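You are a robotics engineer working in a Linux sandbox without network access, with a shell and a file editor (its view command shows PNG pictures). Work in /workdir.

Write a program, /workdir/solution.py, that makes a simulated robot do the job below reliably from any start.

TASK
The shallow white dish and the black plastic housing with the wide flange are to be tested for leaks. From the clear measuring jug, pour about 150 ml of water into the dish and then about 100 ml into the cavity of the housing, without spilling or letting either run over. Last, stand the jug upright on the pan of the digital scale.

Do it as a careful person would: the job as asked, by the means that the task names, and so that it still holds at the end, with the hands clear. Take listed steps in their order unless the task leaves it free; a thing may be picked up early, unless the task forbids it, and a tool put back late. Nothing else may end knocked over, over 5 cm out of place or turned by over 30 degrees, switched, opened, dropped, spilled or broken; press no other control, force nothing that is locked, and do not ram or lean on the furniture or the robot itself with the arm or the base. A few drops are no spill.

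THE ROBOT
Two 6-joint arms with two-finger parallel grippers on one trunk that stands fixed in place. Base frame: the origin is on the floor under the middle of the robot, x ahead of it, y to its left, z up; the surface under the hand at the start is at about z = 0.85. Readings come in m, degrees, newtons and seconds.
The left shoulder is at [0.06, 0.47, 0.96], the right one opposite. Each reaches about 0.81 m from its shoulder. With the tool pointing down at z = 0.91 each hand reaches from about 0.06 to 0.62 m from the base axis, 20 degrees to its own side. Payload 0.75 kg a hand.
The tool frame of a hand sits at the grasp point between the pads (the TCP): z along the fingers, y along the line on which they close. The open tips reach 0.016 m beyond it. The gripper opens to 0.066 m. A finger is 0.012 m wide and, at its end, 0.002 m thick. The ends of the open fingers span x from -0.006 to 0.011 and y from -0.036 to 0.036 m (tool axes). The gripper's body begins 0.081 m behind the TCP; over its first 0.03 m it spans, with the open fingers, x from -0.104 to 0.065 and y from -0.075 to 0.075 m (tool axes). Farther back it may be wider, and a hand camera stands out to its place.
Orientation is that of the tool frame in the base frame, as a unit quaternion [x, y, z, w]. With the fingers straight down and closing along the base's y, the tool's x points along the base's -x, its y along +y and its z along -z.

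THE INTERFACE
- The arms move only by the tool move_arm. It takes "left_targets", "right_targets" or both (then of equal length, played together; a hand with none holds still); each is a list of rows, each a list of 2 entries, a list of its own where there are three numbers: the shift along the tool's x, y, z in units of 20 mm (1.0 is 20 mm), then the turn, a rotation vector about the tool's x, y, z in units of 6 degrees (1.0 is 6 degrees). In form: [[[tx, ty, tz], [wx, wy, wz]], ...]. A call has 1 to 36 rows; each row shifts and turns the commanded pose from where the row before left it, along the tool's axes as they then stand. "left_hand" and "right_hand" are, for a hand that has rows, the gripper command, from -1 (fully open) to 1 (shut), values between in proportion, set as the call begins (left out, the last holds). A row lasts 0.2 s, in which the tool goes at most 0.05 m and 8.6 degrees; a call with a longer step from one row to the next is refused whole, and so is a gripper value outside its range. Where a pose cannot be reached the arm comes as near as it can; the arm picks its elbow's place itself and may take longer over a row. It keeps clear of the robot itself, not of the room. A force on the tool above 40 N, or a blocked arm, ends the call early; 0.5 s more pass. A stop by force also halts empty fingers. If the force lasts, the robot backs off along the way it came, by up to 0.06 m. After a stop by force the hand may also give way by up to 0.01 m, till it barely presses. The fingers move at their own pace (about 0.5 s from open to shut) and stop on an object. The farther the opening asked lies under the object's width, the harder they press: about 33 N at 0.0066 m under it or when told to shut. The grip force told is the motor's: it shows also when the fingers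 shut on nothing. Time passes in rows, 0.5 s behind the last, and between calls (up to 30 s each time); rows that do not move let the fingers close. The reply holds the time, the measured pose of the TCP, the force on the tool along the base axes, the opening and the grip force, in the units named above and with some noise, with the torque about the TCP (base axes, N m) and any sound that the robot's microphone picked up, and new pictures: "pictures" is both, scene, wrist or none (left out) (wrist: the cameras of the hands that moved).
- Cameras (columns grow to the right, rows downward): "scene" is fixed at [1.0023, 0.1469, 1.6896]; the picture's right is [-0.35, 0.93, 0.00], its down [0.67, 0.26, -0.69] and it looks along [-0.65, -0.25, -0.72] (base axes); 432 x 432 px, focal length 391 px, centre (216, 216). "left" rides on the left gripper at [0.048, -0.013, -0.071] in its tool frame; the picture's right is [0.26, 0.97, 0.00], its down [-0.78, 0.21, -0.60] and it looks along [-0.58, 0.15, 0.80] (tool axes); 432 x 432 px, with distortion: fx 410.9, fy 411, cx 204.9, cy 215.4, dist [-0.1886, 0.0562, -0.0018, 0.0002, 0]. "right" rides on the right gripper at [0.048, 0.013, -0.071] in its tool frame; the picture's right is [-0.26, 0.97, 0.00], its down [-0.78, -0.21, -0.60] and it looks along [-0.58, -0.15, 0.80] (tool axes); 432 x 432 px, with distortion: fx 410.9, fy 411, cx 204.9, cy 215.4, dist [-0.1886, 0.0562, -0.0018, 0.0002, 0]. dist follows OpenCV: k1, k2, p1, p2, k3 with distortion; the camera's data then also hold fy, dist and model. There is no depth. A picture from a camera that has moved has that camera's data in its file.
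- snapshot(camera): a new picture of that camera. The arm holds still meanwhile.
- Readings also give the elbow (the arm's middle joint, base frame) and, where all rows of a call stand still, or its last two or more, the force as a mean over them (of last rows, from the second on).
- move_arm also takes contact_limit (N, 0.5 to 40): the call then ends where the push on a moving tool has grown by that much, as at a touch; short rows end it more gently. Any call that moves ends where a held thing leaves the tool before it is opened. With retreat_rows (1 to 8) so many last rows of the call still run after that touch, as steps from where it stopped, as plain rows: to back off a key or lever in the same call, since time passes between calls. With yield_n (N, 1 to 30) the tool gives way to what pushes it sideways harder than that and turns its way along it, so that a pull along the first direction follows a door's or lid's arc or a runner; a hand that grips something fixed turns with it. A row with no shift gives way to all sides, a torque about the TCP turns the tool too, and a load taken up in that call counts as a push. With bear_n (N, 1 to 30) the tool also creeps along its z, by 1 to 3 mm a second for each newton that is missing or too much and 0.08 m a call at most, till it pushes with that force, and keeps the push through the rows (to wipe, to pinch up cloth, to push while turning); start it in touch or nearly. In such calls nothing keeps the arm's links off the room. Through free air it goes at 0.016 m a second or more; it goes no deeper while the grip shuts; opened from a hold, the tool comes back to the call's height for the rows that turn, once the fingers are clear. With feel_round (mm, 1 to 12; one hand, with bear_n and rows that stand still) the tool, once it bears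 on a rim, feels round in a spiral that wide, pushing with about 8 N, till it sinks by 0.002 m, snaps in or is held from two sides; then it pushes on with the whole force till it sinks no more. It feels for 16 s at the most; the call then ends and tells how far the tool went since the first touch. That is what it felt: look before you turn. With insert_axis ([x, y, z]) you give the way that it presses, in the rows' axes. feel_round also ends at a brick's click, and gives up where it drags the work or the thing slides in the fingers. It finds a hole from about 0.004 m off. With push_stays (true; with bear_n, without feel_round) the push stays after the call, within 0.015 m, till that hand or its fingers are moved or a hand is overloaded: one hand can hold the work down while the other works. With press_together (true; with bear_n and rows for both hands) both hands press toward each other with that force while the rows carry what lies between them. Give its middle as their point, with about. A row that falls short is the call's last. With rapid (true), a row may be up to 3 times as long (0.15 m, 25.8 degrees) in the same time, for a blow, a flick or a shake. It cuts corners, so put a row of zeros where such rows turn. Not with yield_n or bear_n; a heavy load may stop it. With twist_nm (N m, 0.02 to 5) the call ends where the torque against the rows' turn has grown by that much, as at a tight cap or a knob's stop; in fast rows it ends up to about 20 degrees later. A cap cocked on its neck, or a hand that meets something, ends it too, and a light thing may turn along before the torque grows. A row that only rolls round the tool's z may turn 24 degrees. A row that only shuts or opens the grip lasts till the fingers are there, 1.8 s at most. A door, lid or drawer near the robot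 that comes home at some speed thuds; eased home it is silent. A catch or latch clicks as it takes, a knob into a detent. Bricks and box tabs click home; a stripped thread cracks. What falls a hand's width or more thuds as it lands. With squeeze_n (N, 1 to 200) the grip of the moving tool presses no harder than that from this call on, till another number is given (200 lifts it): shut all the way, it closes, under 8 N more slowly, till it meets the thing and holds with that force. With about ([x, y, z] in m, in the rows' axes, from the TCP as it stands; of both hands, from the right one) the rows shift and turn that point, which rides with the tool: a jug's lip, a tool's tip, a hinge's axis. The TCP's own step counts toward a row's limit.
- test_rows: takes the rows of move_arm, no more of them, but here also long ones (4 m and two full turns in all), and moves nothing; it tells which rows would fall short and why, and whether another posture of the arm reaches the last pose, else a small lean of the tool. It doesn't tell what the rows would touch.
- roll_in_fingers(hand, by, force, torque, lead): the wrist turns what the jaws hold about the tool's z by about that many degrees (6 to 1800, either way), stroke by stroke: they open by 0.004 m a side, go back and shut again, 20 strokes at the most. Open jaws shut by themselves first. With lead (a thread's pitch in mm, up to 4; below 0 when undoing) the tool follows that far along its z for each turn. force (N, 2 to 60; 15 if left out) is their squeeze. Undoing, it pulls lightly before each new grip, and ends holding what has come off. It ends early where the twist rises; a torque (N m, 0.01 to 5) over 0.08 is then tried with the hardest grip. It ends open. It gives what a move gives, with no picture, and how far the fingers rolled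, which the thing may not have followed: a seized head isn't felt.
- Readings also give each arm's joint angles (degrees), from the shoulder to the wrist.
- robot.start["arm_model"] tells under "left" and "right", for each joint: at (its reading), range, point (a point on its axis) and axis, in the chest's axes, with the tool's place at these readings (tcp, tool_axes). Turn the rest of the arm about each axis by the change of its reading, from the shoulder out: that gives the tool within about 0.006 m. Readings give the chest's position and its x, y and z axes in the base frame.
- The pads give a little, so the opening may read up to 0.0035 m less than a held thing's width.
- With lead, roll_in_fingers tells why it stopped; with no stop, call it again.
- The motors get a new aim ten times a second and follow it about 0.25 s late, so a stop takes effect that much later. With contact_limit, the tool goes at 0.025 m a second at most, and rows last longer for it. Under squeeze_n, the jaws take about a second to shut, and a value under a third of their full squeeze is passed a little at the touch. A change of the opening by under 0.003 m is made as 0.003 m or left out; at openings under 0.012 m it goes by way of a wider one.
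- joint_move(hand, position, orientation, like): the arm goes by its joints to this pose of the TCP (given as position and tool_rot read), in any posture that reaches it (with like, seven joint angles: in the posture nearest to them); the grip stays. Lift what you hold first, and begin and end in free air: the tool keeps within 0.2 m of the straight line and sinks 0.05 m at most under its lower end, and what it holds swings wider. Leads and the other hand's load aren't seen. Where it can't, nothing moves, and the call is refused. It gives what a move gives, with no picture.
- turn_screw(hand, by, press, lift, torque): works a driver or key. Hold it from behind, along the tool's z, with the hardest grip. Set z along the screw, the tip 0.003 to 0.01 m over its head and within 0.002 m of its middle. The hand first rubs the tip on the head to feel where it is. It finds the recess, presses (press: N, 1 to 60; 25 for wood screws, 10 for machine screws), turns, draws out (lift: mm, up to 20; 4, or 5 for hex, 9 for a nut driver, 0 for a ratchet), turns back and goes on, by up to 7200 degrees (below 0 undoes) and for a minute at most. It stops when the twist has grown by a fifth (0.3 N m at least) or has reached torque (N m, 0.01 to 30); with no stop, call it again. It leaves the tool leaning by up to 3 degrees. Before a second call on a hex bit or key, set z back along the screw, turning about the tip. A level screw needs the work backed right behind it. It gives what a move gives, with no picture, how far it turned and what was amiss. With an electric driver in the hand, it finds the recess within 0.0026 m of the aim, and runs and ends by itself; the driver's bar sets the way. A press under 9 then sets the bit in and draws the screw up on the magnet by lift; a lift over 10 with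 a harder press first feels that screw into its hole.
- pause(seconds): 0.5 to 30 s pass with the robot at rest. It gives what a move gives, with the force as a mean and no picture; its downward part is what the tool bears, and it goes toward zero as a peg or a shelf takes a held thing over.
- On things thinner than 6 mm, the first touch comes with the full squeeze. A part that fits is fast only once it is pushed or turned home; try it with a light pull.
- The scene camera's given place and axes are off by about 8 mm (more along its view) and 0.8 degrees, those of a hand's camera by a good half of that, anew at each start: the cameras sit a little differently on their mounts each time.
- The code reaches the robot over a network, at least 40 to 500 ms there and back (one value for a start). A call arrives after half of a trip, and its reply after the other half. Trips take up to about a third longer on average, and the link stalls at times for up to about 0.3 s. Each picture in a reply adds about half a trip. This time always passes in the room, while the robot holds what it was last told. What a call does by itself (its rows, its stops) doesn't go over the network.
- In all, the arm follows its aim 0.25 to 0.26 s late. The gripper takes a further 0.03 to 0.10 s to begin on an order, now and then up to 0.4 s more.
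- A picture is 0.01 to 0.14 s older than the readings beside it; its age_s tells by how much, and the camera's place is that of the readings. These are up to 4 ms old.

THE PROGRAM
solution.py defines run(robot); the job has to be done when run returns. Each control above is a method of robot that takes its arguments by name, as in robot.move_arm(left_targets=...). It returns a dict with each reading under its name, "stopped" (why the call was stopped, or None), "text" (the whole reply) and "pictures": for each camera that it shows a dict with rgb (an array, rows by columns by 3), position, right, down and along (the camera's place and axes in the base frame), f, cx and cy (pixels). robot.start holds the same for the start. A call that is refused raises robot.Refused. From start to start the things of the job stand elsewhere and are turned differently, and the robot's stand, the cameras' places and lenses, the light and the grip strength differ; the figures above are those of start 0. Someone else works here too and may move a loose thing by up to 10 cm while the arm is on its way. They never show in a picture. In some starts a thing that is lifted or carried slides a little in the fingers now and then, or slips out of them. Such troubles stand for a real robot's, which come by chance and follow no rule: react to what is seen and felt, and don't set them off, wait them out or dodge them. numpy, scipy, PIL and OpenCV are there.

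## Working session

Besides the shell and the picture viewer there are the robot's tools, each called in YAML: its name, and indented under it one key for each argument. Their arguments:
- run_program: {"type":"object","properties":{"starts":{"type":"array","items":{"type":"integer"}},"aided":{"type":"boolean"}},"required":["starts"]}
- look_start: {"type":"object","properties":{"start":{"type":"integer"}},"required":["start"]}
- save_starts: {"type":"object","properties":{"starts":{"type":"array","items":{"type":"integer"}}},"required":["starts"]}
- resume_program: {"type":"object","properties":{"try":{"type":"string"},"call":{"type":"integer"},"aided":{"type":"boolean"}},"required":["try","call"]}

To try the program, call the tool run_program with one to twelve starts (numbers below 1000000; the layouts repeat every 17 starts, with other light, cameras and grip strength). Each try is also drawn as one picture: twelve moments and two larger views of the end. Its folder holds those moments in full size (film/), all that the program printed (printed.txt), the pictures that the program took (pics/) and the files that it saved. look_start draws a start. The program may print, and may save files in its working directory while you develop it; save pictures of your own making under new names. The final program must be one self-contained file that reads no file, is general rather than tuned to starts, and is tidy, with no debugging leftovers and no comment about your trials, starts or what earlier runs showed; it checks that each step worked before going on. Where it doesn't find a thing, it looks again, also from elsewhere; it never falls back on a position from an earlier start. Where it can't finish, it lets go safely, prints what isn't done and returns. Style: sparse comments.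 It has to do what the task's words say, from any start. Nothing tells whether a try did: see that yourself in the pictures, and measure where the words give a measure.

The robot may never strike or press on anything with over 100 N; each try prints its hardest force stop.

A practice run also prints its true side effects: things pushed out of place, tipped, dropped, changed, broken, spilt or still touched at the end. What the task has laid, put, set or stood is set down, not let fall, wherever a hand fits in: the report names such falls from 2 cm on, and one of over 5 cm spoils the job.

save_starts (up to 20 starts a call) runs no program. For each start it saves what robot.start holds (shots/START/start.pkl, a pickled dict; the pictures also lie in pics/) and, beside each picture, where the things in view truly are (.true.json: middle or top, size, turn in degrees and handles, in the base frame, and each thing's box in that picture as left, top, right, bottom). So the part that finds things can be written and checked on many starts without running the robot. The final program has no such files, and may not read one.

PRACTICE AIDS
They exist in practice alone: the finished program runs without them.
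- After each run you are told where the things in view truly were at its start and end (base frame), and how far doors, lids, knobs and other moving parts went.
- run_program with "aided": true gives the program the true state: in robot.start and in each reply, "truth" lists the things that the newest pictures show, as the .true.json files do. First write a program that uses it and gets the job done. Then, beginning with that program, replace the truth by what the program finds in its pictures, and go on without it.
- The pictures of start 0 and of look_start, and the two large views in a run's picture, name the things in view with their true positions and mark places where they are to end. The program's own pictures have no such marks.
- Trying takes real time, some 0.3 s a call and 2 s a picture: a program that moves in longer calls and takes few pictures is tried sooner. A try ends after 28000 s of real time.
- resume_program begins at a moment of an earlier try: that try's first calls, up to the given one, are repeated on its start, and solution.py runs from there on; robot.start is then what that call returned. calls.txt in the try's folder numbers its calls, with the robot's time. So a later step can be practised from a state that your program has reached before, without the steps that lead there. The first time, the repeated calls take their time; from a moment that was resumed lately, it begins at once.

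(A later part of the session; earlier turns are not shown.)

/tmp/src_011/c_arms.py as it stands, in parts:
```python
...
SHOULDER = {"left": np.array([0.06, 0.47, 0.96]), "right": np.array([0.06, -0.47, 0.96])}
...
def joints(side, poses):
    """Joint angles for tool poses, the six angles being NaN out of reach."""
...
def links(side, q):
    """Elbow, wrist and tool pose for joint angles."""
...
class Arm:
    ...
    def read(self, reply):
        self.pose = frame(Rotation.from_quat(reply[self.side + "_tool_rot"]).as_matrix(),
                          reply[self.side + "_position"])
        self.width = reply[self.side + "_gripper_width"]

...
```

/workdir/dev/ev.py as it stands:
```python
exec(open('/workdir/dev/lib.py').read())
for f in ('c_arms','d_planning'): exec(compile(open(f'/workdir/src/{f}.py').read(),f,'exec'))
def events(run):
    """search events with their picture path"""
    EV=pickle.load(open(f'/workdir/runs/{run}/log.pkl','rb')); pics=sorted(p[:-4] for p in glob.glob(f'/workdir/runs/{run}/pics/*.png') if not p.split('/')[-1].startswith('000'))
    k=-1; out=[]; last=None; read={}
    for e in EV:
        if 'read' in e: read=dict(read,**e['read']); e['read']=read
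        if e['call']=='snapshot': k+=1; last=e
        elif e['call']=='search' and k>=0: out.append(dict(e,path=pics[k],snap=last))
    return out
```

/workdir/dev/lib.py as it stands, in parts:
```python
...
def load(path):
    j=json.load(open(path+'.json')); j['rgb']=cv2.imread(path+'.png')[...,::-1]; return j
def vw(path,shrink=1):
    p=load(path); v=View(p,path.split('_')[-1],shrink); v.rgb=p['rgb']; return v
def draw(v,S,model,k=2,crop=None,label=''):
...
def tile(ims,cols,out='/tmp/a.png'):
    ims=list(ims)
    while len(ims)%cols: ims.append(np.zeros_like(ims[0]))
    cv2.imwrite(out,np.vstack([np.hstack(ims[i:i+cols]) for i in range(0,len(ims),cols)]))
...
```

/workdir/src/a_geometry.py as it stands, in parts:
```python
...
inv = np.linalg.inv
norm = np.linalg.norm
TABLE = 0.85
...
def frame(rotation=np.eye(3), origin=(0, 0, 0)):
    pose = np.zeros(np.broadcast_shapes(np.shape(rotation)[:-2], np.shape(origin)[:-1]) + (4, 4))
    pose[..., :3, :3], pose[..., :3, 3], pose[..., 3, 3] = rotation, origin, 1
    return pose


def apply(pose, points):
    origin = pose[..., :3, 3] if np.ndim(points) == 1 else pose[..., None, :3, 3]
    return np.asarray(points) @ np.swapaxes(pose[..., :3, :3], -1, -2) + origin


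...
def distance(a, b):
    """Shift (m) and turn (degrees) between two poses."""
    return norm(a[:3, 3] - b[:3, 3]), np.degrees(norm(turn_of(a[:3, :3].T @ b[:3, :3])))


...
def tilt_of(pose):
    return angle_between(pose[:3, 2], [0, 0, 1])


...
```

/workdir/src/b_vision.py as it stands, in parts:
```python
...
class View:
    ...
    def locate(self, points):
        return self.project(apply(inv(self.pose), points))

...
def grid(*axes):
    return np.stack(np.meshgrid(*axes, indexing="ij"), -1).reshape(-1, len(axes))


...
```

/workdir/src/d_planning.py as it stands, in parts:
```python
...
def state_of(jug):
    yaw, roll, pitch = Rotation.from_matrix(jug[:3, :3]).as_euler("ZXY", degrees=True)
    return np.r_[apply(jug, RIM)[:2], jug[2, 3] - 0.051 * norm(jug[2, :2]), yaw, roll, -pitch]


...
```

run_program:
  starts: [5,7,3]
  aided: true

```text
start 5: the program ran to its end; ended at 842 s after 381 calls; force stops 0; side effects: spilled 11 ml or g; something was spilt; picture: runs/012_start5/film.png
truly, at the start (base frame, m): measuring jug middle [0.364, -0.318, 0.922], turned -81.0 degrees; weighing dish middle [0.57, -0.125, 0.861], turned -17.0 degrees; plastic housing middle [0.37, 0.298, 0.9], turned -46.0 degrees; digital scale pan top [0.325, -0.029, 0.868], turned 0.0 degrees; digital scale tare button middle [0.38, -0.133, 0.869], slid to -0.0 (shut 0.0, open 0.002); digital scale middle [0.325, -0.047, 0.859], turned 0.0 degrees
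truly, at the end (base frame, m): measuring jug middle [0.326, -0.021, 0.94], turned 63.0 degrees; weighing dish middle [0.57, -0.125, 0.861], turned -17.0 degrees; plastic housing middle [0.37, 0.298, 0.9], turned -46.0 degrees; digital scale pan top [0.325, -0.029, 0.868], turned 0.0 degrees; digital scale tare button middle [0.38, -0.133, 0.869], slid to -0.0 (shut 0.0, open 0.002)
truly, parts that move: digital scale tare button slides from 0 (shut) to 2 (open) mm: -0 at the start, -0 to -0 on the way, -0 at the end; twelfth chain link turns from -4 (shut) to 46 (open) degrees: -0 at the start, -0 to -0 on the way, -0 at the end; first chain link turns from -4 (shut) to 46 (open) degrees: 1.5 at the start, 1.5 to 1.5 on the way, 1.5 at the end; last chain link turns from -4 (shut) to 46 (open) degrees: -0 at the start, -0 to -0 on the way, -0 at the end; eleventh chain link turns from -4 (shut) to 46 (open) degrees: -0 at the start, -0 to -0 on the way, -0 at the end; tenth chain link turns from -4 (shut) to 46 (open) degrees: 0 at the start, 0 to 0 on the way, 0 at the end; ninth chain link turns from -4 (shut) to 46 (open) degrees: 0 at the start, 0 to 0 on the way, 0 at the end; second chain link turns from -4 (shut) to 46 (open) degrees: -1.7 at the start, -1.7 to -1.7 on the way, -1.7 at the end
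again: the scale has been moved
again: the scale has been moved
dish: 144 ml
housing: 98 ml
Done.

start 7: the program ran to its end; ended at 476 s after 218 calls; force stops 0; side effects: none; picture: runs/012_start7/film.png
truly, at the start (base frame, m): measuring jug middle [0.504, -0.264, 0.922], turned -73.0 degrees; weighing dish middle [0.561, -0.034, 0.861], turned -90.0 degrees; plastic housing middle [0.504, 0.206, 0.9], turned 0.0 degrees; digital scale pan top [0.375, -0.021, 0.868], turned 0.0 degrees; digital scale tare button middle [0.43, -0.125, 0.869], slid to -0.0 (shut 0.0, open 0.002); digital scale middle [0.375, -0.039, 0.859], turned 0.0 degrees
truly, at the end (base frame, m): measuring jug middle [0.369, -0.024, 0.94], turned -61.0 degrees; weighing dish middle [0.561, -0.034, 0.861], turned -90.0 degrees; plastic housing middle [0.504, 0.206, 0.9], turned 0.0 degrees; digital scale pan top [0.375, -0.021, 0.868], turned 0.0 degrees; digital scale tare button middle [0.43, -0.125, 0.869], slid to -0.0 (shut 0.0, open 0.002)
truly, parts that move: digital scale tare button slides from 0 (shut) to 2 (open) mm: -0 at the start, -0 to -0 on the way, -0 at the end; first chain link turns from -4 (shut) to 46 (open) degrees: 1.5 at the start, 1.5 to 1.5 on the way, 1.5 at the end; last chain link turns from -4 (shut) to 46 (open) degrees: -0 at the start, -0 to -0 on the way, -0 at the end; twelfth chain link turns from -4 (shut) to 46 (open) degrees: -0 at the start, -0 to -0 on the way, -0 at the end; eleventh chain link turns from -4 (shut) to 46 (open) degrees: -0 at the start, -0 to -0 on the way, -0 at the end; tenth chain link turns from -4 (shut) to 46 (open) degrees: 0 at the start, 0 to 0 on the way, 0 at the end; ninth chain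 link turns from -4 (shut) to 46 (open) degrees: 0 at the start, 0 to 0 on the way, 0 at the end; eighth chain link turns from -4 (shut) to 46 (open) degrees: 0 at the start, 0 to 0 on the way, 0 at the end
dish: 144 ml
housing: 102 ml
Done.

start 3: the program ran to its end; ended at 65 s after 29 calls; force stops 3, the hardest at 40 N; side effects: jug tipped; jug is still touched; picture: runs/012_start3/film.png
truly, at the start (base frame, m): measuring jug middle [0.356, -0.384, 0.922], turned -155.0 degrees; weighing dish middle [0.553, -0.141, 0.861], turned -81.0 degrees; plastic housing middle [0.41, 0.171, 0.9], turned -22.0 degrees; digital scale pan top [0.325, -0.13, 0.868], turned 0.0 degrees; digital scale tare button middle [0.38, -0.234, 0.869], slid to -0.0 (shut 0.0, open 0.002); digital scale middle [0.325, -0.148, 0.859], turned 0.0 degrees
truly, at the end (base frame, m): measuring jug middle [0.504, -0.042, 0.954], turned 89.0 degrees; weighing dish middle [0.562, -0.166, 0.861], turned -77.0 degrees; plastic housing middle [0.41, 0.171, 0.9], turned -22.0 degrees; digital scale pan top [0.325, -0.13, 0.868], turned 0.0 degrees; digital scale middle [0.325, -0.148, 0.859], turned 0.0 degrees; digital scale tare button middle [0.38, -0.234, 0.869], slid to -0.0 (shut 0.0, open 0.002); second chain link middle [0.774, -0.035, 0.933], turned to -1.7 degrees (shut -4.0, open 46.0); first chain link middle [0.774, -0.065, 0.933], turned to 1.5 degrees (shut -4.0, open 46.0); third chain link middle [0.774, -0.009, 0.923], turned to 44.4 degrees (shut -4.0, open 46.0); fourth chain link middle [0.774, 0.001, 0.897], turned to 45.6 degrees (shut -4.0, open 46.0); fifth chain link middle [0.774, -0.009, 0.872], turned to 45.6 degrees (shut -4.0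, open 46.0); sixth chain link middle [0.774, -0.035, 0.861], turned to 44.5 degrees (shut -4.0, open 46.0); seventh chain link middle [0.774, -0.065, 0.861], turned to -0.0 degrees (shut -4.0, open 46.0); eighth chain link middle [0.774, -0.095, 0.861], turned to 0.0 degrees (shut -4.0, open 46.0); ninth chain link middle [0.774, -0.125, 0.861], turned to 0.0 degrees (shut -4.0, open 46.0); tenth chain link middle [0.774, -0.155, 0.861], turned to 0.0 degrees (shut -4.0, open 46.0)
truly, parts that move: digital scale tare button slides from 0 (shut) to 2 (open) mm: -0 at the start, -0 to -0 on the way, -0 at the end; gauge button slides from 0 (shut) to 4 (open) mm: -0 at the start, -0 to -0 on the way, -0 at the end; last chain link turns from -4 (shut) to 46 (open) degrees: -0 at the start, -0 to -0 on the way, -0 at the end; twelfth chain link turns from -4 (shut) to 46 (open) degrees: -0 at the start, -0 to -0 on the way, -0 at the end; second chain link turns from -4 (shut) to 46 (open) degrees: -1.7 at the start, -1.7 to -1.7 on the way, -1.7 at the end; first chain link turns from -4 (shut) to 46 (open) degrees: 1.5 at the start, 1.5 to 1.5 on the way, 1.5 at the end; third chain link turns from -4 (shut) to 46 (open) degrees: 44.4 at the start, 44.4 to 44.4 on the way, 44.4 at the end; fourth chain link turns from -4 (shut) to 46 (open) degrees: 45.6 at the start, 45.6 to 45.6 on the way, 45.6 at the end
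again: the right arm was stopped (out of reach)
while letting go: the right arm was stopped (stopped in row 3 (right hand): the force on the tool passed its limit at 40 N (the readings are from after the stop); the commanded pose is now the measured one)
while letting go: the right arm was stopped (stopped in row 3 (right hand): the force on the tool passed its limit at 40 N (the readings are from after the stop); the commanded pose is now the measured one)
Not done (the right arm was stopped (stopped in row 3 (right hand): the force on the tool passed its limit at 40 N (the readings are from after the stop); the commanded pose is now the measured one)): pouring into the dish, pouring into the housing, standing the jug on the scale
```

```bash
cd /workdir; cat runs/012_start3/dbg.txt | tr -s ' ' | cut -c1-250; cat runs/012_start3/calls.txt | cut -c1-170 | tail -16
```

```text
 0 0.0 search scene jug q [0.79, 0.45] seen 1.00 off [-124.1 -325.3 -3.8] rot [ -0.1 0.3 -155.8]
 0 0.0 survey [('jug', array([-7.6, -3.7])), ('scale', array([-3.8, -1.8])), ('dish', array([-5.8, -5.2])), ('housing', array([-3.8, -1.7]))]
 2 7.2 search right jug q [0.72, 0.72] seen 1.00 off [ 5.5 10.4 -5.3] rot [-1.7 -0. -3.8]
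 2 7.2 water V 330.3 slope [-0. 0.] sup [74. 96. 90. 67.]
 2 7.2 sight_jug (True, array([-0.4, 4.8]), 'z 843.4')
 3 7.2 search scene jug q [0.79, 0.19] seen 1.00 off [ -8.4 -12.9 -4.2] rot [-0.2 -0. 2. ]
 3 7.2 scene_drift [-6.5 -8.2 0. ]
 6 13.5 search scene jug q [0.72, 0.2] seen 1.00 off [ -8.3 -12.7 -4.1] rot [-0.2 -0.1 2. ]
 6 13.5 scene_drift [-6.4 -8.1 0. ]
 10 22.7 pick ('right', 35, 0) read tilt 3.1 w 0.0026 | true tilt 3 rot [-0.8 0.6 4.4] liperr [-1.1 0.7 10.7] footerr [ 1.7 -1.8 9.8] scale [2.6 6.3] dish [0.7 2.9] housing [2.6 6.4]
 14 32.4 search left jug q [0.66, 0.5] seen 1.00 off [-2.7 -3.7 24.7] rot [1.8 0.9 5.9]
 14 32.4 water V 339.1 slope [-0. -1.1] sup [ 65. 100. 59. 83.]
 16 36.2 search left jug q [0.77, 0.55] seen 1.00 off [-1.4 -4.5 21. ] rot [1.9 0.5 4.6]
 16 36.2 water V 338.1 slope [-0.2 -0. ] sup [ 76. 100. 58. 88.]
 18 40.7 search left jug q [0.59, 0.43] seen 1.00 off [-7.2 -6. 24.5] rot [1.4 0.6 3.4]
 18 40.7 water V 334.9 slope [ 1.1 -2.1] sup [ 59. 100. 62. 71.]
 18 40.7 measure V=338.1 read tilt 1.1 w 0.0026 | true tilt 1 rot [-1.1 1.3 0.5] liperr [ 1.4 1.8 14.6] footerr [ 1.6 5.6 13.1] grip [ 2.4 -3.7 -0. ] [1. 0.3 4.4]
 20 48.9 search scene scale q [0.48, 0.47] seen 1.00 off [-11.1 1.4 1.8] rot [ 0.1 0.1 -0.2]
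 20 48.9 check_places [0.7 2.9] read tilt 46.9 w 0.0026 | true tilt 45 rot [0.7 2.1 0.3] liperr [ 1.6 -7.9 9.4] footerr [ -0.3 -10.1 3.9]
 23 54.1 pour FAILED the right arm was stopped (out of reach)
 26 60.5 STOPPED stopped in row 3 (right hand): the force on the tool passed its limit at 40 N (the readings are from
 28 63.7 STOPPED stopped in row 3 (right hand): the force on the tool passed its limit at 40 N (the readings are from
 29 65.2 STOPPED stopped in row 3 (right hand): the force on the tool passed its limit at 40 N (the readings are from
14 32.6 s snapshot
15 36.2 s move_arm
16 36.5 s snapshot
17 40.7 s move_arm
18 41.0 s snapshot
19 48.9 s move_arm
20 49.2 s snapshot
21 51.3 s move_arm
22 52.5 s move_arm
23 54.1 s move_arm
24 55.6 s move_arm
25 59.0 s move_arm
26 60.5 s move_arm
27 62.1 s move_arm
28 63.7 s move_arm
29 65.2 s move_arm
```

View /workdir/runs/012_start3/film.png

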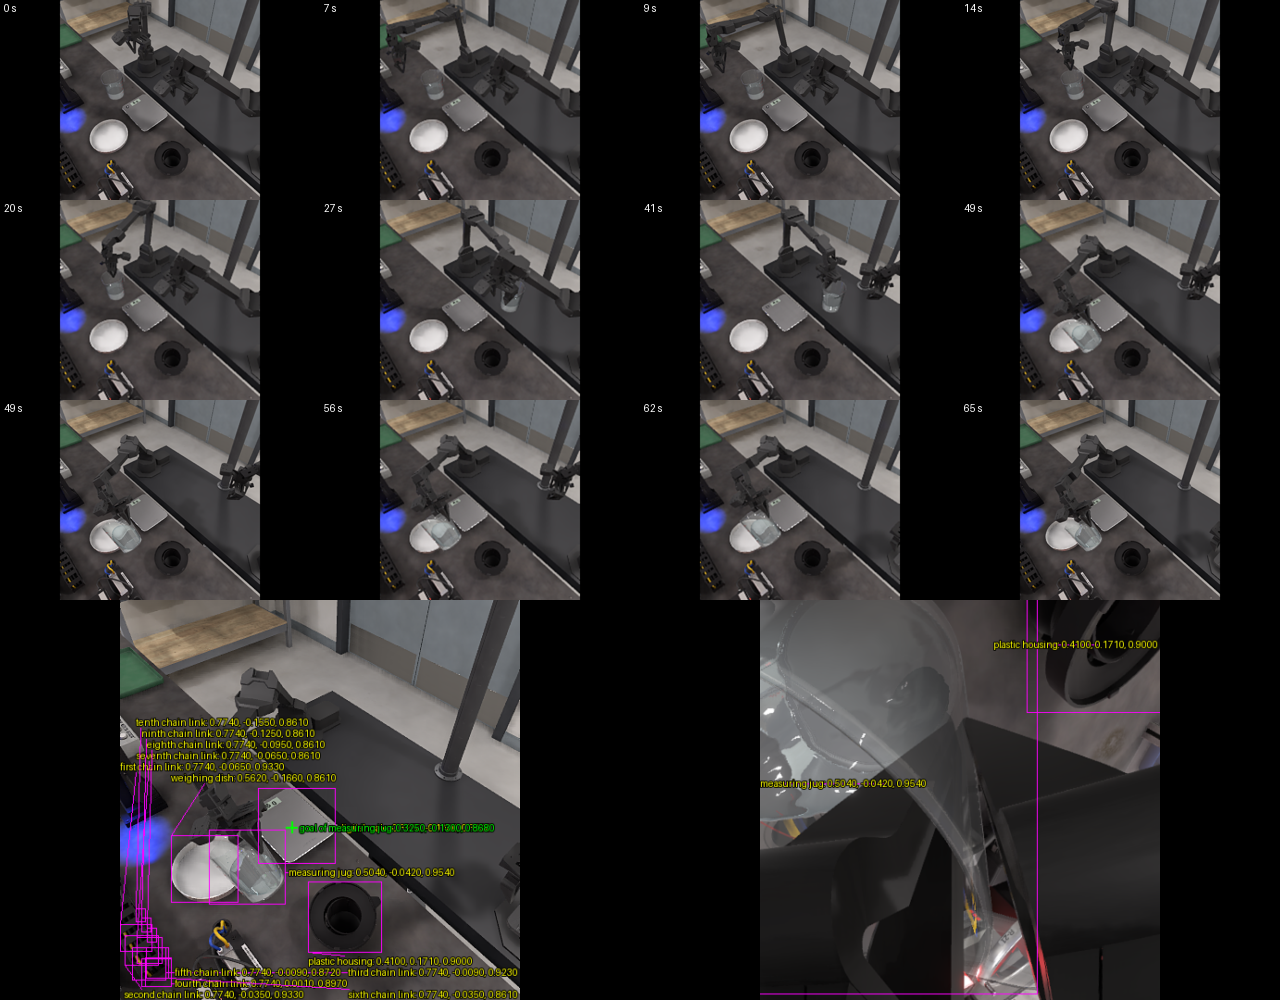

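```bash
cd /workdir; cat > /tmp/r.py <<'E'
exec(open('/workdir/dev/ev.py').read())
np.set_printoptions(precision=1)
EV=pickle.load(open(f'/workdir/runs/{sys.argv[1]}/log.pkl','rb')); h=sys.argv[2]
for e in EV:
    if 'read' in e and int(sys.argv[3])<=e['n']<=int(sys.argv[4]) and h+'_position' in e['read']:
        r=e['read']; P=frame(Rotation.from_quat(r[h+'_tool_rot']).as_matrix(),r[h+'_position']); A=e['aim'][h]
        s=''
        if e['grip'] is not None: J=P@inv(e['grip']); s='foot %.0f tilt %.1f'%(1000*(state_of(J)[2]-TABLE),tilt_of(J))
        print(e['n'],e['call'],'aim',1000*A[:3,3],'read-aim',1000*(P[:3,3]-A[:3,3]),'%.1f'%distance(P,A)[1],'qaim',joints(h,A),'q',np.array(r[h+'_joint angles']),'F',r[h+'_force'],s)
E
python3 /tmp/r.py 012_start3 right 18 29; ls -l --time-style=full-iso runs/012_start*/{dbg.txt,calls.txt,film.png} | awk '{print $7,$9}'; ls -l --time-style=full-iso runs/012_start5/pics | awk '{print $7}' | sed -n '2p;$p'; ls runs/012_start5/pics/*.png | wc -l; uptime
```

```text
19 move_arm aim [ 491.3  -28.4 1052.2] read-aim [-0.  -0.1 -7.8] 1.7 qaim [34.1 40.6 40.7 39.4 76.9 -6.6] q [34.3 41.9  0.  39.3 38.3 78.2 -5.4] F [-27.5, -18.4, -14.5] foot 41 tilt 46.9
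21 move_arm aim [ 491.2  -28.6 1060. ] read-aim [  2.4   1.2 -16.3] 2.6 qaim [33.9 39.6 41.7 40.5 76.  -7.8] q [34.1 42.   0.  39.7 39.4 77.3 -6.3] F [-0.1, 0.6, -4.4] foot 41 tilt 47.8
22 move_arm aim [ 488.7  -29.9 1068.4] read-aim [  3.9   2.2 -34.1] 4.0 qaim [33.9 38.3 42.6 40.6 75.7 -8.3] q [34.  42.   0.  41.6 40.  76.6 -7.4] F [32.3, 20.8, 1.9] foot 31 tilt 47.9
23 move_arm aim [ 486.5  -31.4 1086.2] read-aim [  6.6   2.4 -53.2] 5.8 qaim [34.  36.9 41.9 40.  75.9 -7.7] q [34.  41.9  0.  41.8 39.7 76.6 -7.3] F [19.1, 12.4, -10.8] foot 30 tilt 47.5
24 move_arm aim [ 493.1  -29.  1053. ] read-aim [-2.  -1.6 13.8] 1.2 qaim [33.9 43.2 35.5 39.1 80.5 -4. ] q [34.  41.8  0.  35.6 39.  80.4 -3.9] F [0.0, 0.2, -13.9] foot 64 tilt 47.9
25 move_arm aim [ 493.1  -29.  1053. ] read-aim [-2.4 -1.8 16.3] 1.6 qaim [33.9 43.2 35.5 39.1 80.5 -4. ] q [34.  41.7  0.  35.4 38.9 80.6 -3.9] F [6.3, 3.8, -9.6] foot 67 tilt 48.0
26 move_arm aim [ 71.5  35.8 995. ] read-aim [416.7 -70.2  70.6] 48.8 qaim [90.3 33.  54.1 -4.1 95.1 39.5] q [33.9 39.4  0.  40.  38.7 78.7 -4.5] F [-24.2, -15.7, -12.9] foot 63 tilt 47.6
27 move_arm aim [ 488.2  -34.4 1085.6] read-aim [ 0.3  1.  -0.3] 0.4 qaim [33.9 41.3 32.6 38.1 82.9 -1. ] q [33.9 42.4  0.  30.7 38.3 83.9 -0.6] F [-28.9, -18.7, -16.9] foot 83 tilt 47.6
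28 move_arm aim [ 71.5  35.8 995. ] read-aim [415.2 -73.5  46.7] 47.1 qaim [90.3 33.  54.1 -4.1 95.1 39.5] q [33.9 42.1  0.  38.5 37.8 81.7 -2.2] F [-17.1, -12.3, -12.6] foot 36 tilt 45.4
29 move_arm aim [ 71.5  35.8 995. ] read-aim [412.  -77.8  12.6] 45.7 qaim [90.3 33.  54.1 -4.1 95.1 39.5] q [34.3 41.3  0.  45.4 36.  78.6 -1.2] F [-24.3, -15.1, -11.6] foot 1 tilt 42.6
00:00:00.000000000 runs/012_start3/calls.txt
14:35:04.058671887 runs/012_start3/dbg.txt
00:00:00.000000000 runs/012_start3/film.png
00:00:00.000000000 runs/012_start5/calls.txt
15:22:05.057011709 runs/012_start5/dbg.txt
00:00:00.000000000 runs/012_start5/film.png
00:00:00.000000000 runs/012_start7/calls.txt
14:59:51.964955481 runs/012_start7/dbg.txt
00:00:00.000000000 runs/012_start7/film.png
00:00:00.000000000
00:00:00.000000000
108
 15:25:09 up  5:21,  0 users,  load average: 0.03, 0.04, 0.04
```

```bash
cd /workdir; for r in 012_start5 012_start7; do echo $r; grep -vE "search|water V|down |housing_skew|check_places|sight_jug|scene_drift" runs/$r/dbg.txt | sed -E 's/ q \[.*//; s/footerr \[[^]]*\]//; s/w 0.00[0-9]+//' | tr -s ' ' | cut -c1-170; done
```

```text
012_start5
 0 0.0 survey [('jug', array([13. , 4.1])), ('scale', array([19.1, -1.6])), ('dish', array([11.3, -1. ])), ('housing', array([21.5, -9.7]))]
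 10 24.7 pick ('right', 35, 12) read tilt 2.7 | true tilt 3 rot [-0.5 0.7 -6.9] liperr [ 6.2 -0.6 2.3] scale [3. 6.1] dish [-4.8 6.7] housing [ 5.4 -2. ]
 19 48.8 measure V=320.9 read tilt 2.1 | true tilt 2 rot [-1.7 1.4 -0.9] liperr [ -1.3 4.2 -10.3] grip [-11.4 12.5 0. ] [ -0.8 -1.6 -17.3]
 21 55.0 pour FAILED the scale has been moved
 25 65.6 find ('dish', array([-4.8, 6.6]))
 27 70.5 pour FAILED the scale has been moved
 30 77.8 find ('dish', array([-4.7, 6.6]))
 36 95.6 TOP read tilt 62.1 | true tilt 38 rot [14.5 26.2 -3. ] liperr [ 3.5 3.4 11.9] mouth ahead/left [34.3 -8. ] lipz 117
 37 98.2 pour course 300 onset 53.9 tilt 61.6
 45 116.4 measure V=304.3 read tilt 19.8 | true tilt 20 rot [-2. 1.5 -1. ] liperr [-0.9 2.6 -9.7] grip [-13.7 13.8 18.4] [ 12.7 13.1 -18.5]
 52 130.9 lower foot 13.5 read tilt 1.0 | true tilt 0 rot [ 1. 0.4 -0.4] liperr [ -5.4 5.9 -14.1] 
 54 135.1 release [ 3.4 -5. ]
 64 152.4 pick ('right', 35, 12) read tilt 3.8 | true tilt 1 rot [-1.4 2.4 -0.5] liperr [-9.2 2.4 12.4] scale [1.2 6.7] dish [-5.8 7.6] housing [ 4.4 -1. ]
 72 167.8 measure V=307.2 read tilt 1.4 | true tilt 3 rot [-0.8 1.5 -0.7] liperr [ -1.4 2.9 -10.2] grip [ -6.6 3.5 -20.3] [-1.7 1. -0.5]
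 79 187.7 TOP read tilt 53.5 | true tilt 52 rot [-6.8 2.4 2.9] liperr [-8.1 8.4 -5.4] mouth ahead/left [43. 23.] lipz 116
 80 190.2 pour course 300 onset 46.1 tilt 53.2
 88 206.9 measure V=305.9 read tilt 3.5 | true tilt 4 rot [-1.2 2. -1.2] liperr [-1.4 2.7 -8.6] grip [-1.5 -3.7 -9.5] [0.9 2.7 4.6]
 96 222.3 lower foot 12.2 read tilt 1.5 | true tilt 2 rot [ 1.1 1.1 -1.6] liperr [ -2.7 5.5 -11.4] 
 98 226.6 release [ 1.8 -8.4]
108 244.3 pick ('right', 35, 12) read tilt 3.5 | true tilt 1 rot [-1.7 4.3 1.1] liperr [-12.2 2. 16.6] scale [1.5 7.8] dish [-5.5 8.7] housing [4.7 0.1]
116 259.9 measure V=306.5 read tilt 3.3 | true tilt 5 rot [ 1.4 2.1 -2.5] liperr [ -3.7 1.3 -10. ] grip [ -3. 1.4 -21.6] [-1.7 2.6 3.7]
124 280.9 TOP read tilt 58.9 | true tilt 61 rot [-1.9 -1.6 0.7] liperr [-11.4 17.9 -13.4] mouth ahead/left [54.8 16.1] lipz 102
125 283.4 pour course 300 onset 51.8 tilt 58.8
133 299.8 measure V=279.9 read tilt 1.7 | true tilt 0 rot [-0.9 1.5 -0.7] liperr [ -2. 3.3 -10.2] grip [ -2.9 -2.9 -12.5] [-0.9 1. 4.5]
140 314.0 lower foot 12.9 read tilt 0.8 | true tilt 2 rot [ 0.7 1.5 -0.7] liperr [ -2.6 6.2 -10.6] 
142 318.0 release [ 1.1 -9.7]
152 334.9 pick ('right', 35, 12) read tilt 3.8 | true tilt 2 rot [-2.1 1.3 -0.7] liperr [-7.9 2.1 12.8] scale [1.7 7. ] dish [-5.3 7.9] housing [ 4.9 -0.7]
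160 350.8 measure V=279.7 read tilt 2.4 | true tilt 3 rot [ 0.4 2.3 -0.7] liperr [-3.7 3.1 -8.4] grip [ -6. 3.5 -22.4] [-2.6 0. 0.2]
168 371.3 TOP read tilt 65.8 | true tilt 66 rot [-8.4 0.8 3. ] liperr [-8.7 10.1 -3.6] mouth ahead/left [41.8 25. ] lipz 94
169 373.6 pour course 300 onset 59.9 tilt 65.6
177 390.8 measure V=187.8 read tilt 0.5 | true tilt 2 rot [ 0.2 1.6 -0.5] liperr [ -3.7 4.2 -10. ] grip [ -3.6 -0.8 -15.1] [-3.1 0. 4.6]
184 408.0 TOP read tilt 67.0 | true tilt 66 rot [1.9 1.1 0.1] liperr [-3.8 14. -5.7] mouth ahead/left [48.7 10.8] lipz 87
185 410.0 pour course 300 onset 65.9 tilt 66.9
193 426.9 measure V=177.2 read tilt 6.8 | true tilt 7 rot [-0.8 1.4 -0.6] liperr [ -3.1 3.3 -10. ] grip [-0.8 -4.3 -7.3] [2. 3.6 4.1]
199 440.6 lower foot 20.3 read tilt 1.2 | true tilt 3 rot [-0.9 -1.9 -0. ] liperr [ -0.9 6. -20.1] 
201 444.8 release [ 5.7 -8.6]
211 470.9 pick ('left', 35, 0) read tilt 0.6 | true tilt 5 rot [-2. 4.6 1.4] liperr [ 2.1 -4.7 6.6] scale [-13.4 7.2] dish [-20.3 8.1] housing [-10.2 -0.5]
220 493.6 measure V=172.3 read tilt 8.4 | true tilt 9 rot [-2. 1.2 3.3] liperr [ 9.7 -4.2 -3. ] grip [-2.1 2.8 0. ] [-5.1 -6.2 -3.8]
230 510.9 sight_lip az 148 el 36 s 0.87 az 45 el 38 s 0.75 | joint 0.86 0.74 cos 0.22
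230 510.9 lip_error [ 4. -8. 16.] true [ 3.6 -3.4 14.3]
238 523.0 sight_lip az 148 el 36 s 0.84 az 46 el 38 s 0.84 | joint 0.84 0.84 cos 0.22
238 523.0 lip_error [ 6. -8. 16.] true [ 1.2 -2.7 14.3]
243 542.1 TOP read tilt 68.2 | true tilt 66 rot [-4.8 2.7 6.1] liperr [ 12.9 -10.6 20. ] mouth ahead/left [6.8 3.3] lipz 135
244 544.6 pour course 250 onset 61.6 tilt 68.3
252 564.2 measure V=166.6 read tilt 6.4 | true tilt 6 rot [-2.3 2. 2.4] liperr [ 9.4 -4.5 -2.7] grip [-1.6 2.7 9.9] [ 0.5 -3.6 -3.9]
260 580.4 lower foot 3.4 read tilt 0.9 | true tilt 3 rot [-1.3 1.8 1.3] liperr [ 6.5 -4.7 -0.6] 
262 584.6 release [-5.8 9.2]
269 598.0 find ('jug', array([ 2. , -11.2]))
269 598.0 pick ('left', 35, 0) scale [-13.4 7.2] dish [-20.3 8.1] housing [-10.2 -0.5] jug [ 2. -11.2]
280 623.9 pick ('left', 35, 0) read tilt 3.8 | true tilt 5 rot [ 0.5 -1.1 -0.5] liperr [ 1.2 -5.3 -4.4] scale [-14.8 0.2] dish [-21.7 1.1] housing [-11.6 -7.5]
288 639.4 measure V=174.0 read tilt 3.6 | true tilt 2 rot [-0.7 1.6 3.8] liperr [12.5 -5.6 -2.4] grip [ 0.8 -1.8 -5.4] [ 1.8 -2.1 -4.2]
298 656.8 sight_lip az 148 el 36 s 0.87 az 47 el 38 s 0.89 | joint 0.87 0.89 cos 0.24
298 656.8 lip_error [ 4. -20. 18.] true [ 7.5 -18.7 18.7]
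305 666.6 sight_lip az 148 el 36 s 0.86 az 46 el 38 s 0.86 | joint 0.84 0.86 cos 0.23
305 666.6 lip_error [ 4. -20. 18.] true [ 0.9 -16.1 19. ]
310 685.8 TOP read tilt 72.1 | true tilt 71 rot [-3.8 1.3 6.4] liperr [ 16.9 -17.3 19.8] mouth ahead/left [ 8.8 -1.3] lipz 125
311 688.4 pour course 250 onset 65.1 tilt 72.0
319 708.3 measure V=110.5 read tilt 0.6 | true tilt 2 rot [0.1 1.5 2.9] liperr [11.6 -5.6 -3.2] grip [ 3.2 -1.4 -5.4] [ 1.8 -1.4 -4.7]
329 725.7 sight_lip az 148 el 37 s 0.85 az 61 el 31 s 0.79 | joint 0.85 0.79 cos 0.35
329 725.7 lip_error [ 4. -22. 20.] true [ 3.5 -19.8 22.5]
335 742.5 TOP read tilt 74.3 | true tilt 74 rot [-7.3 1.1 7. ] liperr [ 13.9 -16.2 23. ] mouth ahead/left [9.7 3.5] lipz 129
336 744.7 pour course 250 onset 71.4 tilt 74.3
344 764.1 measure V=85.4 read tilt 0.7 | true tilt 2 rot [-0.3 1.4 2.8] liperr [11.4 -5.1 -4.2] grip [ 3.3 -1.5 -0.6] [ 2.1 -1.2 -4.3]
354 781.2 sight_lip az 148 el 37 s 0.87 az 46 el 31 s 0.81 | joint 0.85 0.81 cos 0.17
354 781.2 lip_error [ 4. -26. 22.] true [ -3.4 -18.9 22. ]
360 796.7 TOP read tilt 75.4 | true tilt 75 rot [-7.3 1. 6.6] liperr [ 14.1 -17.4 22.2] mouth ahead/left [12.6 5.6] lipz 119
361 798.6 pour course 250 onset 74.1 tilt 75.1
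369 817.6 measure V=74.4 read tilt 0.6 | true tilt 1 rot [-0.6 1.3 2.7] liperr [11. -5.1 -4.2] grip [ 3.3 -1.3 -1. ] [ 2.2 -1.1 -4. ]
377 834.2 lower foot 16.3 read tilt 1.8 | true tilt 0 rot [ 1.4 -1.1 3.5] liperr [ 8.3 -5.1 -17.5] 
379 838.4 release [-2.5 -0.9]
381 841.7 on_pan True
012_start7
 0 0.0 survey [('jug', array([ 9.3, -7.2])), ('scale', array([ 11.9, -10.1])), ('dish', array([11.9, -9.6])), ('housing', array([ 8.8, -9.8]))]
 10 20.4 pick ('right', -57, 35) read tilt 4.1 | true tilt 1 rot [ 3.9 3. -8.3] liperr [2. 2.2 9. ] scale [13.6 -3.5] dish [13.6 -3. ] housing [10.5 -3.2]
 18 38.4 measure V=319.2 read tilt 3.6 | true tilt 5 rot [ 0.9 1.8 -0.9] liperr [-7.5 1.2 4.4] grip [8.2 8.2 0. ] [ 4. 0.6 -11.8]
 26 60.6 TOP read tilt 61.7 | true tilt 59 rot [ 3.1 3.1 -2. ] liperr [-4.5 2.8 2.4] mouth ahead/left [ 33.3 -10.8] lipz 124
 27 63.2 pour course 120 onset 54.0 tilt 61.7
 34 78.8 measure V=304.4 read tilt 2.3 | true tilt 4 rot [0.6 2.1 0. ] liperr [-7.7 -0. 4.5] grip [ 6.2 10.8 1.8] [ 6.8 2.2 -14.2]
 42 100.0 TOP read tilt 67.3 | true tilt 66 rot [ 1.5 1.6 -0.4] liperr [-4.6 2. -3. ] mouth ahead/left [36.2 -8.2] lipz 100
 43 102.6 pour course 120 onset 60.0 tilt 67.0
 51 119.4 measure V=175.0 read tilt 0.4 | true tilt 2 rot [-1.3 1.8 -0.7] liperr [-5.5 3. 4.8] grip [ 5.7 10.7 1. ] [ 7.2 2.3 -14.7]
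 62 139.2 lower foot 0.3 read tilt 2.7 | true tilt 4 rot [1.1 0.6 1. ] liperr [-9.7 -2.6 2.7] 
 64 143.5 release [ 9.6 -1.9]
 75 166.2 pick ('left', 35, 24) read tilt 3.5 | true tilt 2 rot [-3.2 0.8 7.6] liperr [-3.5 -8.5 6.5] scale [ 7. -3.] dish [ 7. -2.6] housing [ 4. -2.8]
 82 182.5 measure V=174.6 read tilt 0.5 | true tilt 2 rot [ 0.5 2.2 -4.3] liperr [-8.8 3.7 3.9] grip [ 5.1 -10.5 0. ] [-0.1 -0.4 11.9]
 92 200.1 sight_lip az 139 el 30 s 0.80 az 48 el 26 s 0.57 | joint 0.80 0.56 cos 0.21
 92 200.1 lip_error [-8. 0. -4.] true [-8.6 2.2 -4.3]
 97 218.8 TOP read tilt 68.2 | true tilt 68 rot [ -0.3 0.2 -10.1] liperr [-10.6 4.8 -3.6] mouth ahead/left [15.7 -0.6] lipz 127
 98 221.1 pour course 270 onset 61.4 tilt 68.2
106 239.9 measure V=148.9 read tilt 3.6 | true tilt 4 rot [-0.9 2.1 -4.2] liperr [-9.6 3.4 4.5] grip [ 3.2 -2.1 1. ] [-3. -2.4 5.8]
116 257.1 sight_lip az 139 el 31 s 0.86 az 63 el 27 s 0.55 | joint 0.86 0.54 cos 0.42
116 257.1 lip_error [-2. 2. -4.] true [ 2.5 4.8 -4.4]
122 275.6 TOP read tilt 74.2 | true tilt 71 rot [ 2.1 3.4 -5.7] liperr [-7.3 7.3 -2.9] mouth ahead/left [16. 2.2] lipz 133
123 278.0 pour course 270 onset 69.2 tilt 74.4
131 297.0 measure V=103.7 read tilt 1.9 | true tilt 3 rot [-1.1 2. -4.1] liperr [-9.7 4.5 2.9] grip [ 1.9 -1.8 11. ] [-1.6 -1.3 4.9]
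140 314.4 lower foot 0.3 read tilt 1.2 | true tilt 2 rot [ 0.6 1. -3.4] liperr [-8.3 1. 0.3] 
142 319.6 release [6. 2.2]
152 337.9 pick ('left', 35, 24) read tilt 3.1 | true tilt 4 rot [1.9 0.5 1.2] liperr [-1.6 -2.4 10.1] scale [3.5 6. ] dish [3.5 6.5] housing [0.5 6.3]
160 353.6 measure V=105.8 read tilt 4.0 | true tilt 4 rot [-0.7 2.4 -3. ] liperr [-8.5 3.6 3.3] grip [ 2. -5. -6.4] [-3.1 -2.3 4.2]
170 371.1 sight_lip az 139 el 31 s 0.85 az 61 el 28 s 0.63 | joint 0.85 0.62 cos 0.41
170 371.1 lip_error [-4. 10. -4.] true [-1.3 10.1 -2.8]
175 386.5 TOP read tilt 75.9 | true tilt 75 rot [ 3.9 1.3 -3.6] liperr [ 2.4 3.5 -2.8] mouth ahead/left [11.5 -6.6] lipz 117
176 388.4 pour course 270 onset 73.0 tilt 75.3
183 405.8 measure V=73.0 read tilt 0.8 | true tilt 1 rot [ 0.5 1.9 -3.9] liperr [-9. 2.4 2.9] grip [ 2.6 -2. 13.3] [-2.8 -3.2 5.4]
192 423.6 lower foot -2.8 read tilt 1.0 | true tilt 2 rot [ 0.7 1.4 -3.3] liperr [-7.1 1.7 5. ] 
194 428.8 release [7.5 2.5]
204 451.1 pick ('right', -35, 0) read tilt 2.3 | true tilt 3 rot [ 1.4 1.3 -9.8] liperr [-8.7 9.5 9.2] scale [-11.4 0.9] dish [-11.3 1.3] housing [-14.4 1.1]
214 467.9 lower foot -5.3 read tilt 1.1 | true tilt 4 rot [ 1.1 3. -11.1] liperr [ 8.2 6.5 12.1] 
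216 472.1 release [ 7.1 -4.8]
218 475.2 on_pan True
```

```bash
cd /workdir; ls -l --time-style=full-iso runs/011*/dbg.txt runs/010*/dbg.txt | awk '{print $7,$9}'; cat > /tmp/r2.py <<'E'
exec(open('/workdir/dev/ev.py').read())
import matplotlib; matplotlib.use('Agg'); import matplotlib.pyplot as plt
R=[]
for f in sorted(glob.glob('/workdir/runs/0[01]*/log.pkl')):
    EV=pickle.load(open(f,'rb')); last=None
    for e in EV:
        if e['call']=='move_arm' and e.get('hold') and 'aim' in e:
            h=e['hold'][0]; r=e['read']
            if h+'_position' not in r: continue
            P=frame(Rotation.from_quat(r[h+'_tool_rot']).as_matrix(),r[h+'_position']); A=e['aim'][h]
            if distance(P,A)[0]>0.07 or (last is not None and np.allclose(A,last)): continue
            last=A; q=np.delete(r[h+'_joint angles'],2); qa=joints(h,A); J=P@inv(e['grip'])
            if state_of(J)[2]<0.868 and tilt_of(J)<10: continue
            R.append([norm((apply(J,[0,0,0.05])-SHOULDER[h])[:2]),norm((links(h,q)[1]-SHOULDER[h])[:2]),q[2],q[1]-qa[1],norm(r[h+'_force']),int(f.split('start')[1].split('/')[0]),h=='left'])
R=np.array(R,float); print(len(R))
fig,ax=plt.subplots(2,2,figsize=(13,8))
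for a,(i,k,t) in zip(ax.flat,((0,3,'shoulder lag vs jug reach'),(1,3,'lag vs wrist reach'),(2,4,'force vs elbow'),(1,4,'force vs wrist reach'))):
    a.scatter(R[:,i],R[:,k],c=R[:,5],cmap='tab20',s=10); a.set_title(t); a.grid()
plt.tight_layout(); plt.savefig('/tmp/b.png',dpi=80)
E
python3 /tmp/r2.py; cat > /tmp/v3.py <<'E'
exec(open('/workdir/dev/lib.py').read())
P=sorted(p[:-4] for p in glob.glob(f'/workdir/runs/{sys.argv[1]}/pics/*_scene.png')); print(len(P))
x,y,z,h=map(float,sys.argv[2:6]); ims=[]
for p in P[::int(sys.argv[6])][:12]:
    v=vw(p); h=int(h); c=v.locate(np.array([x,y,z])).astype(int).clip(h,431-h); im=draw(v,None,None,1)[c[1]-h:c[1]+h,c[0]-h:c[0]+h]; im=cv2.resize(im,(300,300),interpolation=cv2.INTER_CUBIC); cv2.putText(im,p.split('/')[-1],(4,16),0,0.5,(0,255,255),1); ims.append(im)
tile(ims,6)
E
python3 /tmp/v3.py 012_start5 0.52 -0.08 0.85 100 3
```

```text
13:20:41.660704507 runs/010_start1/dbg.txt
13:21:07.956705617 runs/010_start14/dbg.txt
14:00:57.220806392 runs/011_start2/dbg.txt
14:02:36.260810569 runs/011_start4/dbg.txt
14:09:07.148827056 runs/011_start5/dbg.txt
14:03:18.048812332 runs/011_start7/dbg.txt
40Traceback (most recent call last):
  File "/tmp/r2.py", line 2, in <module>
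    import matplotlib; matplotlib.use('Agg'); import matplotlib.pyplot as plt
    ^^^^^^^^^^^^^^^^^
ModuleNotFoundError: No module named 'matplotlib'
```

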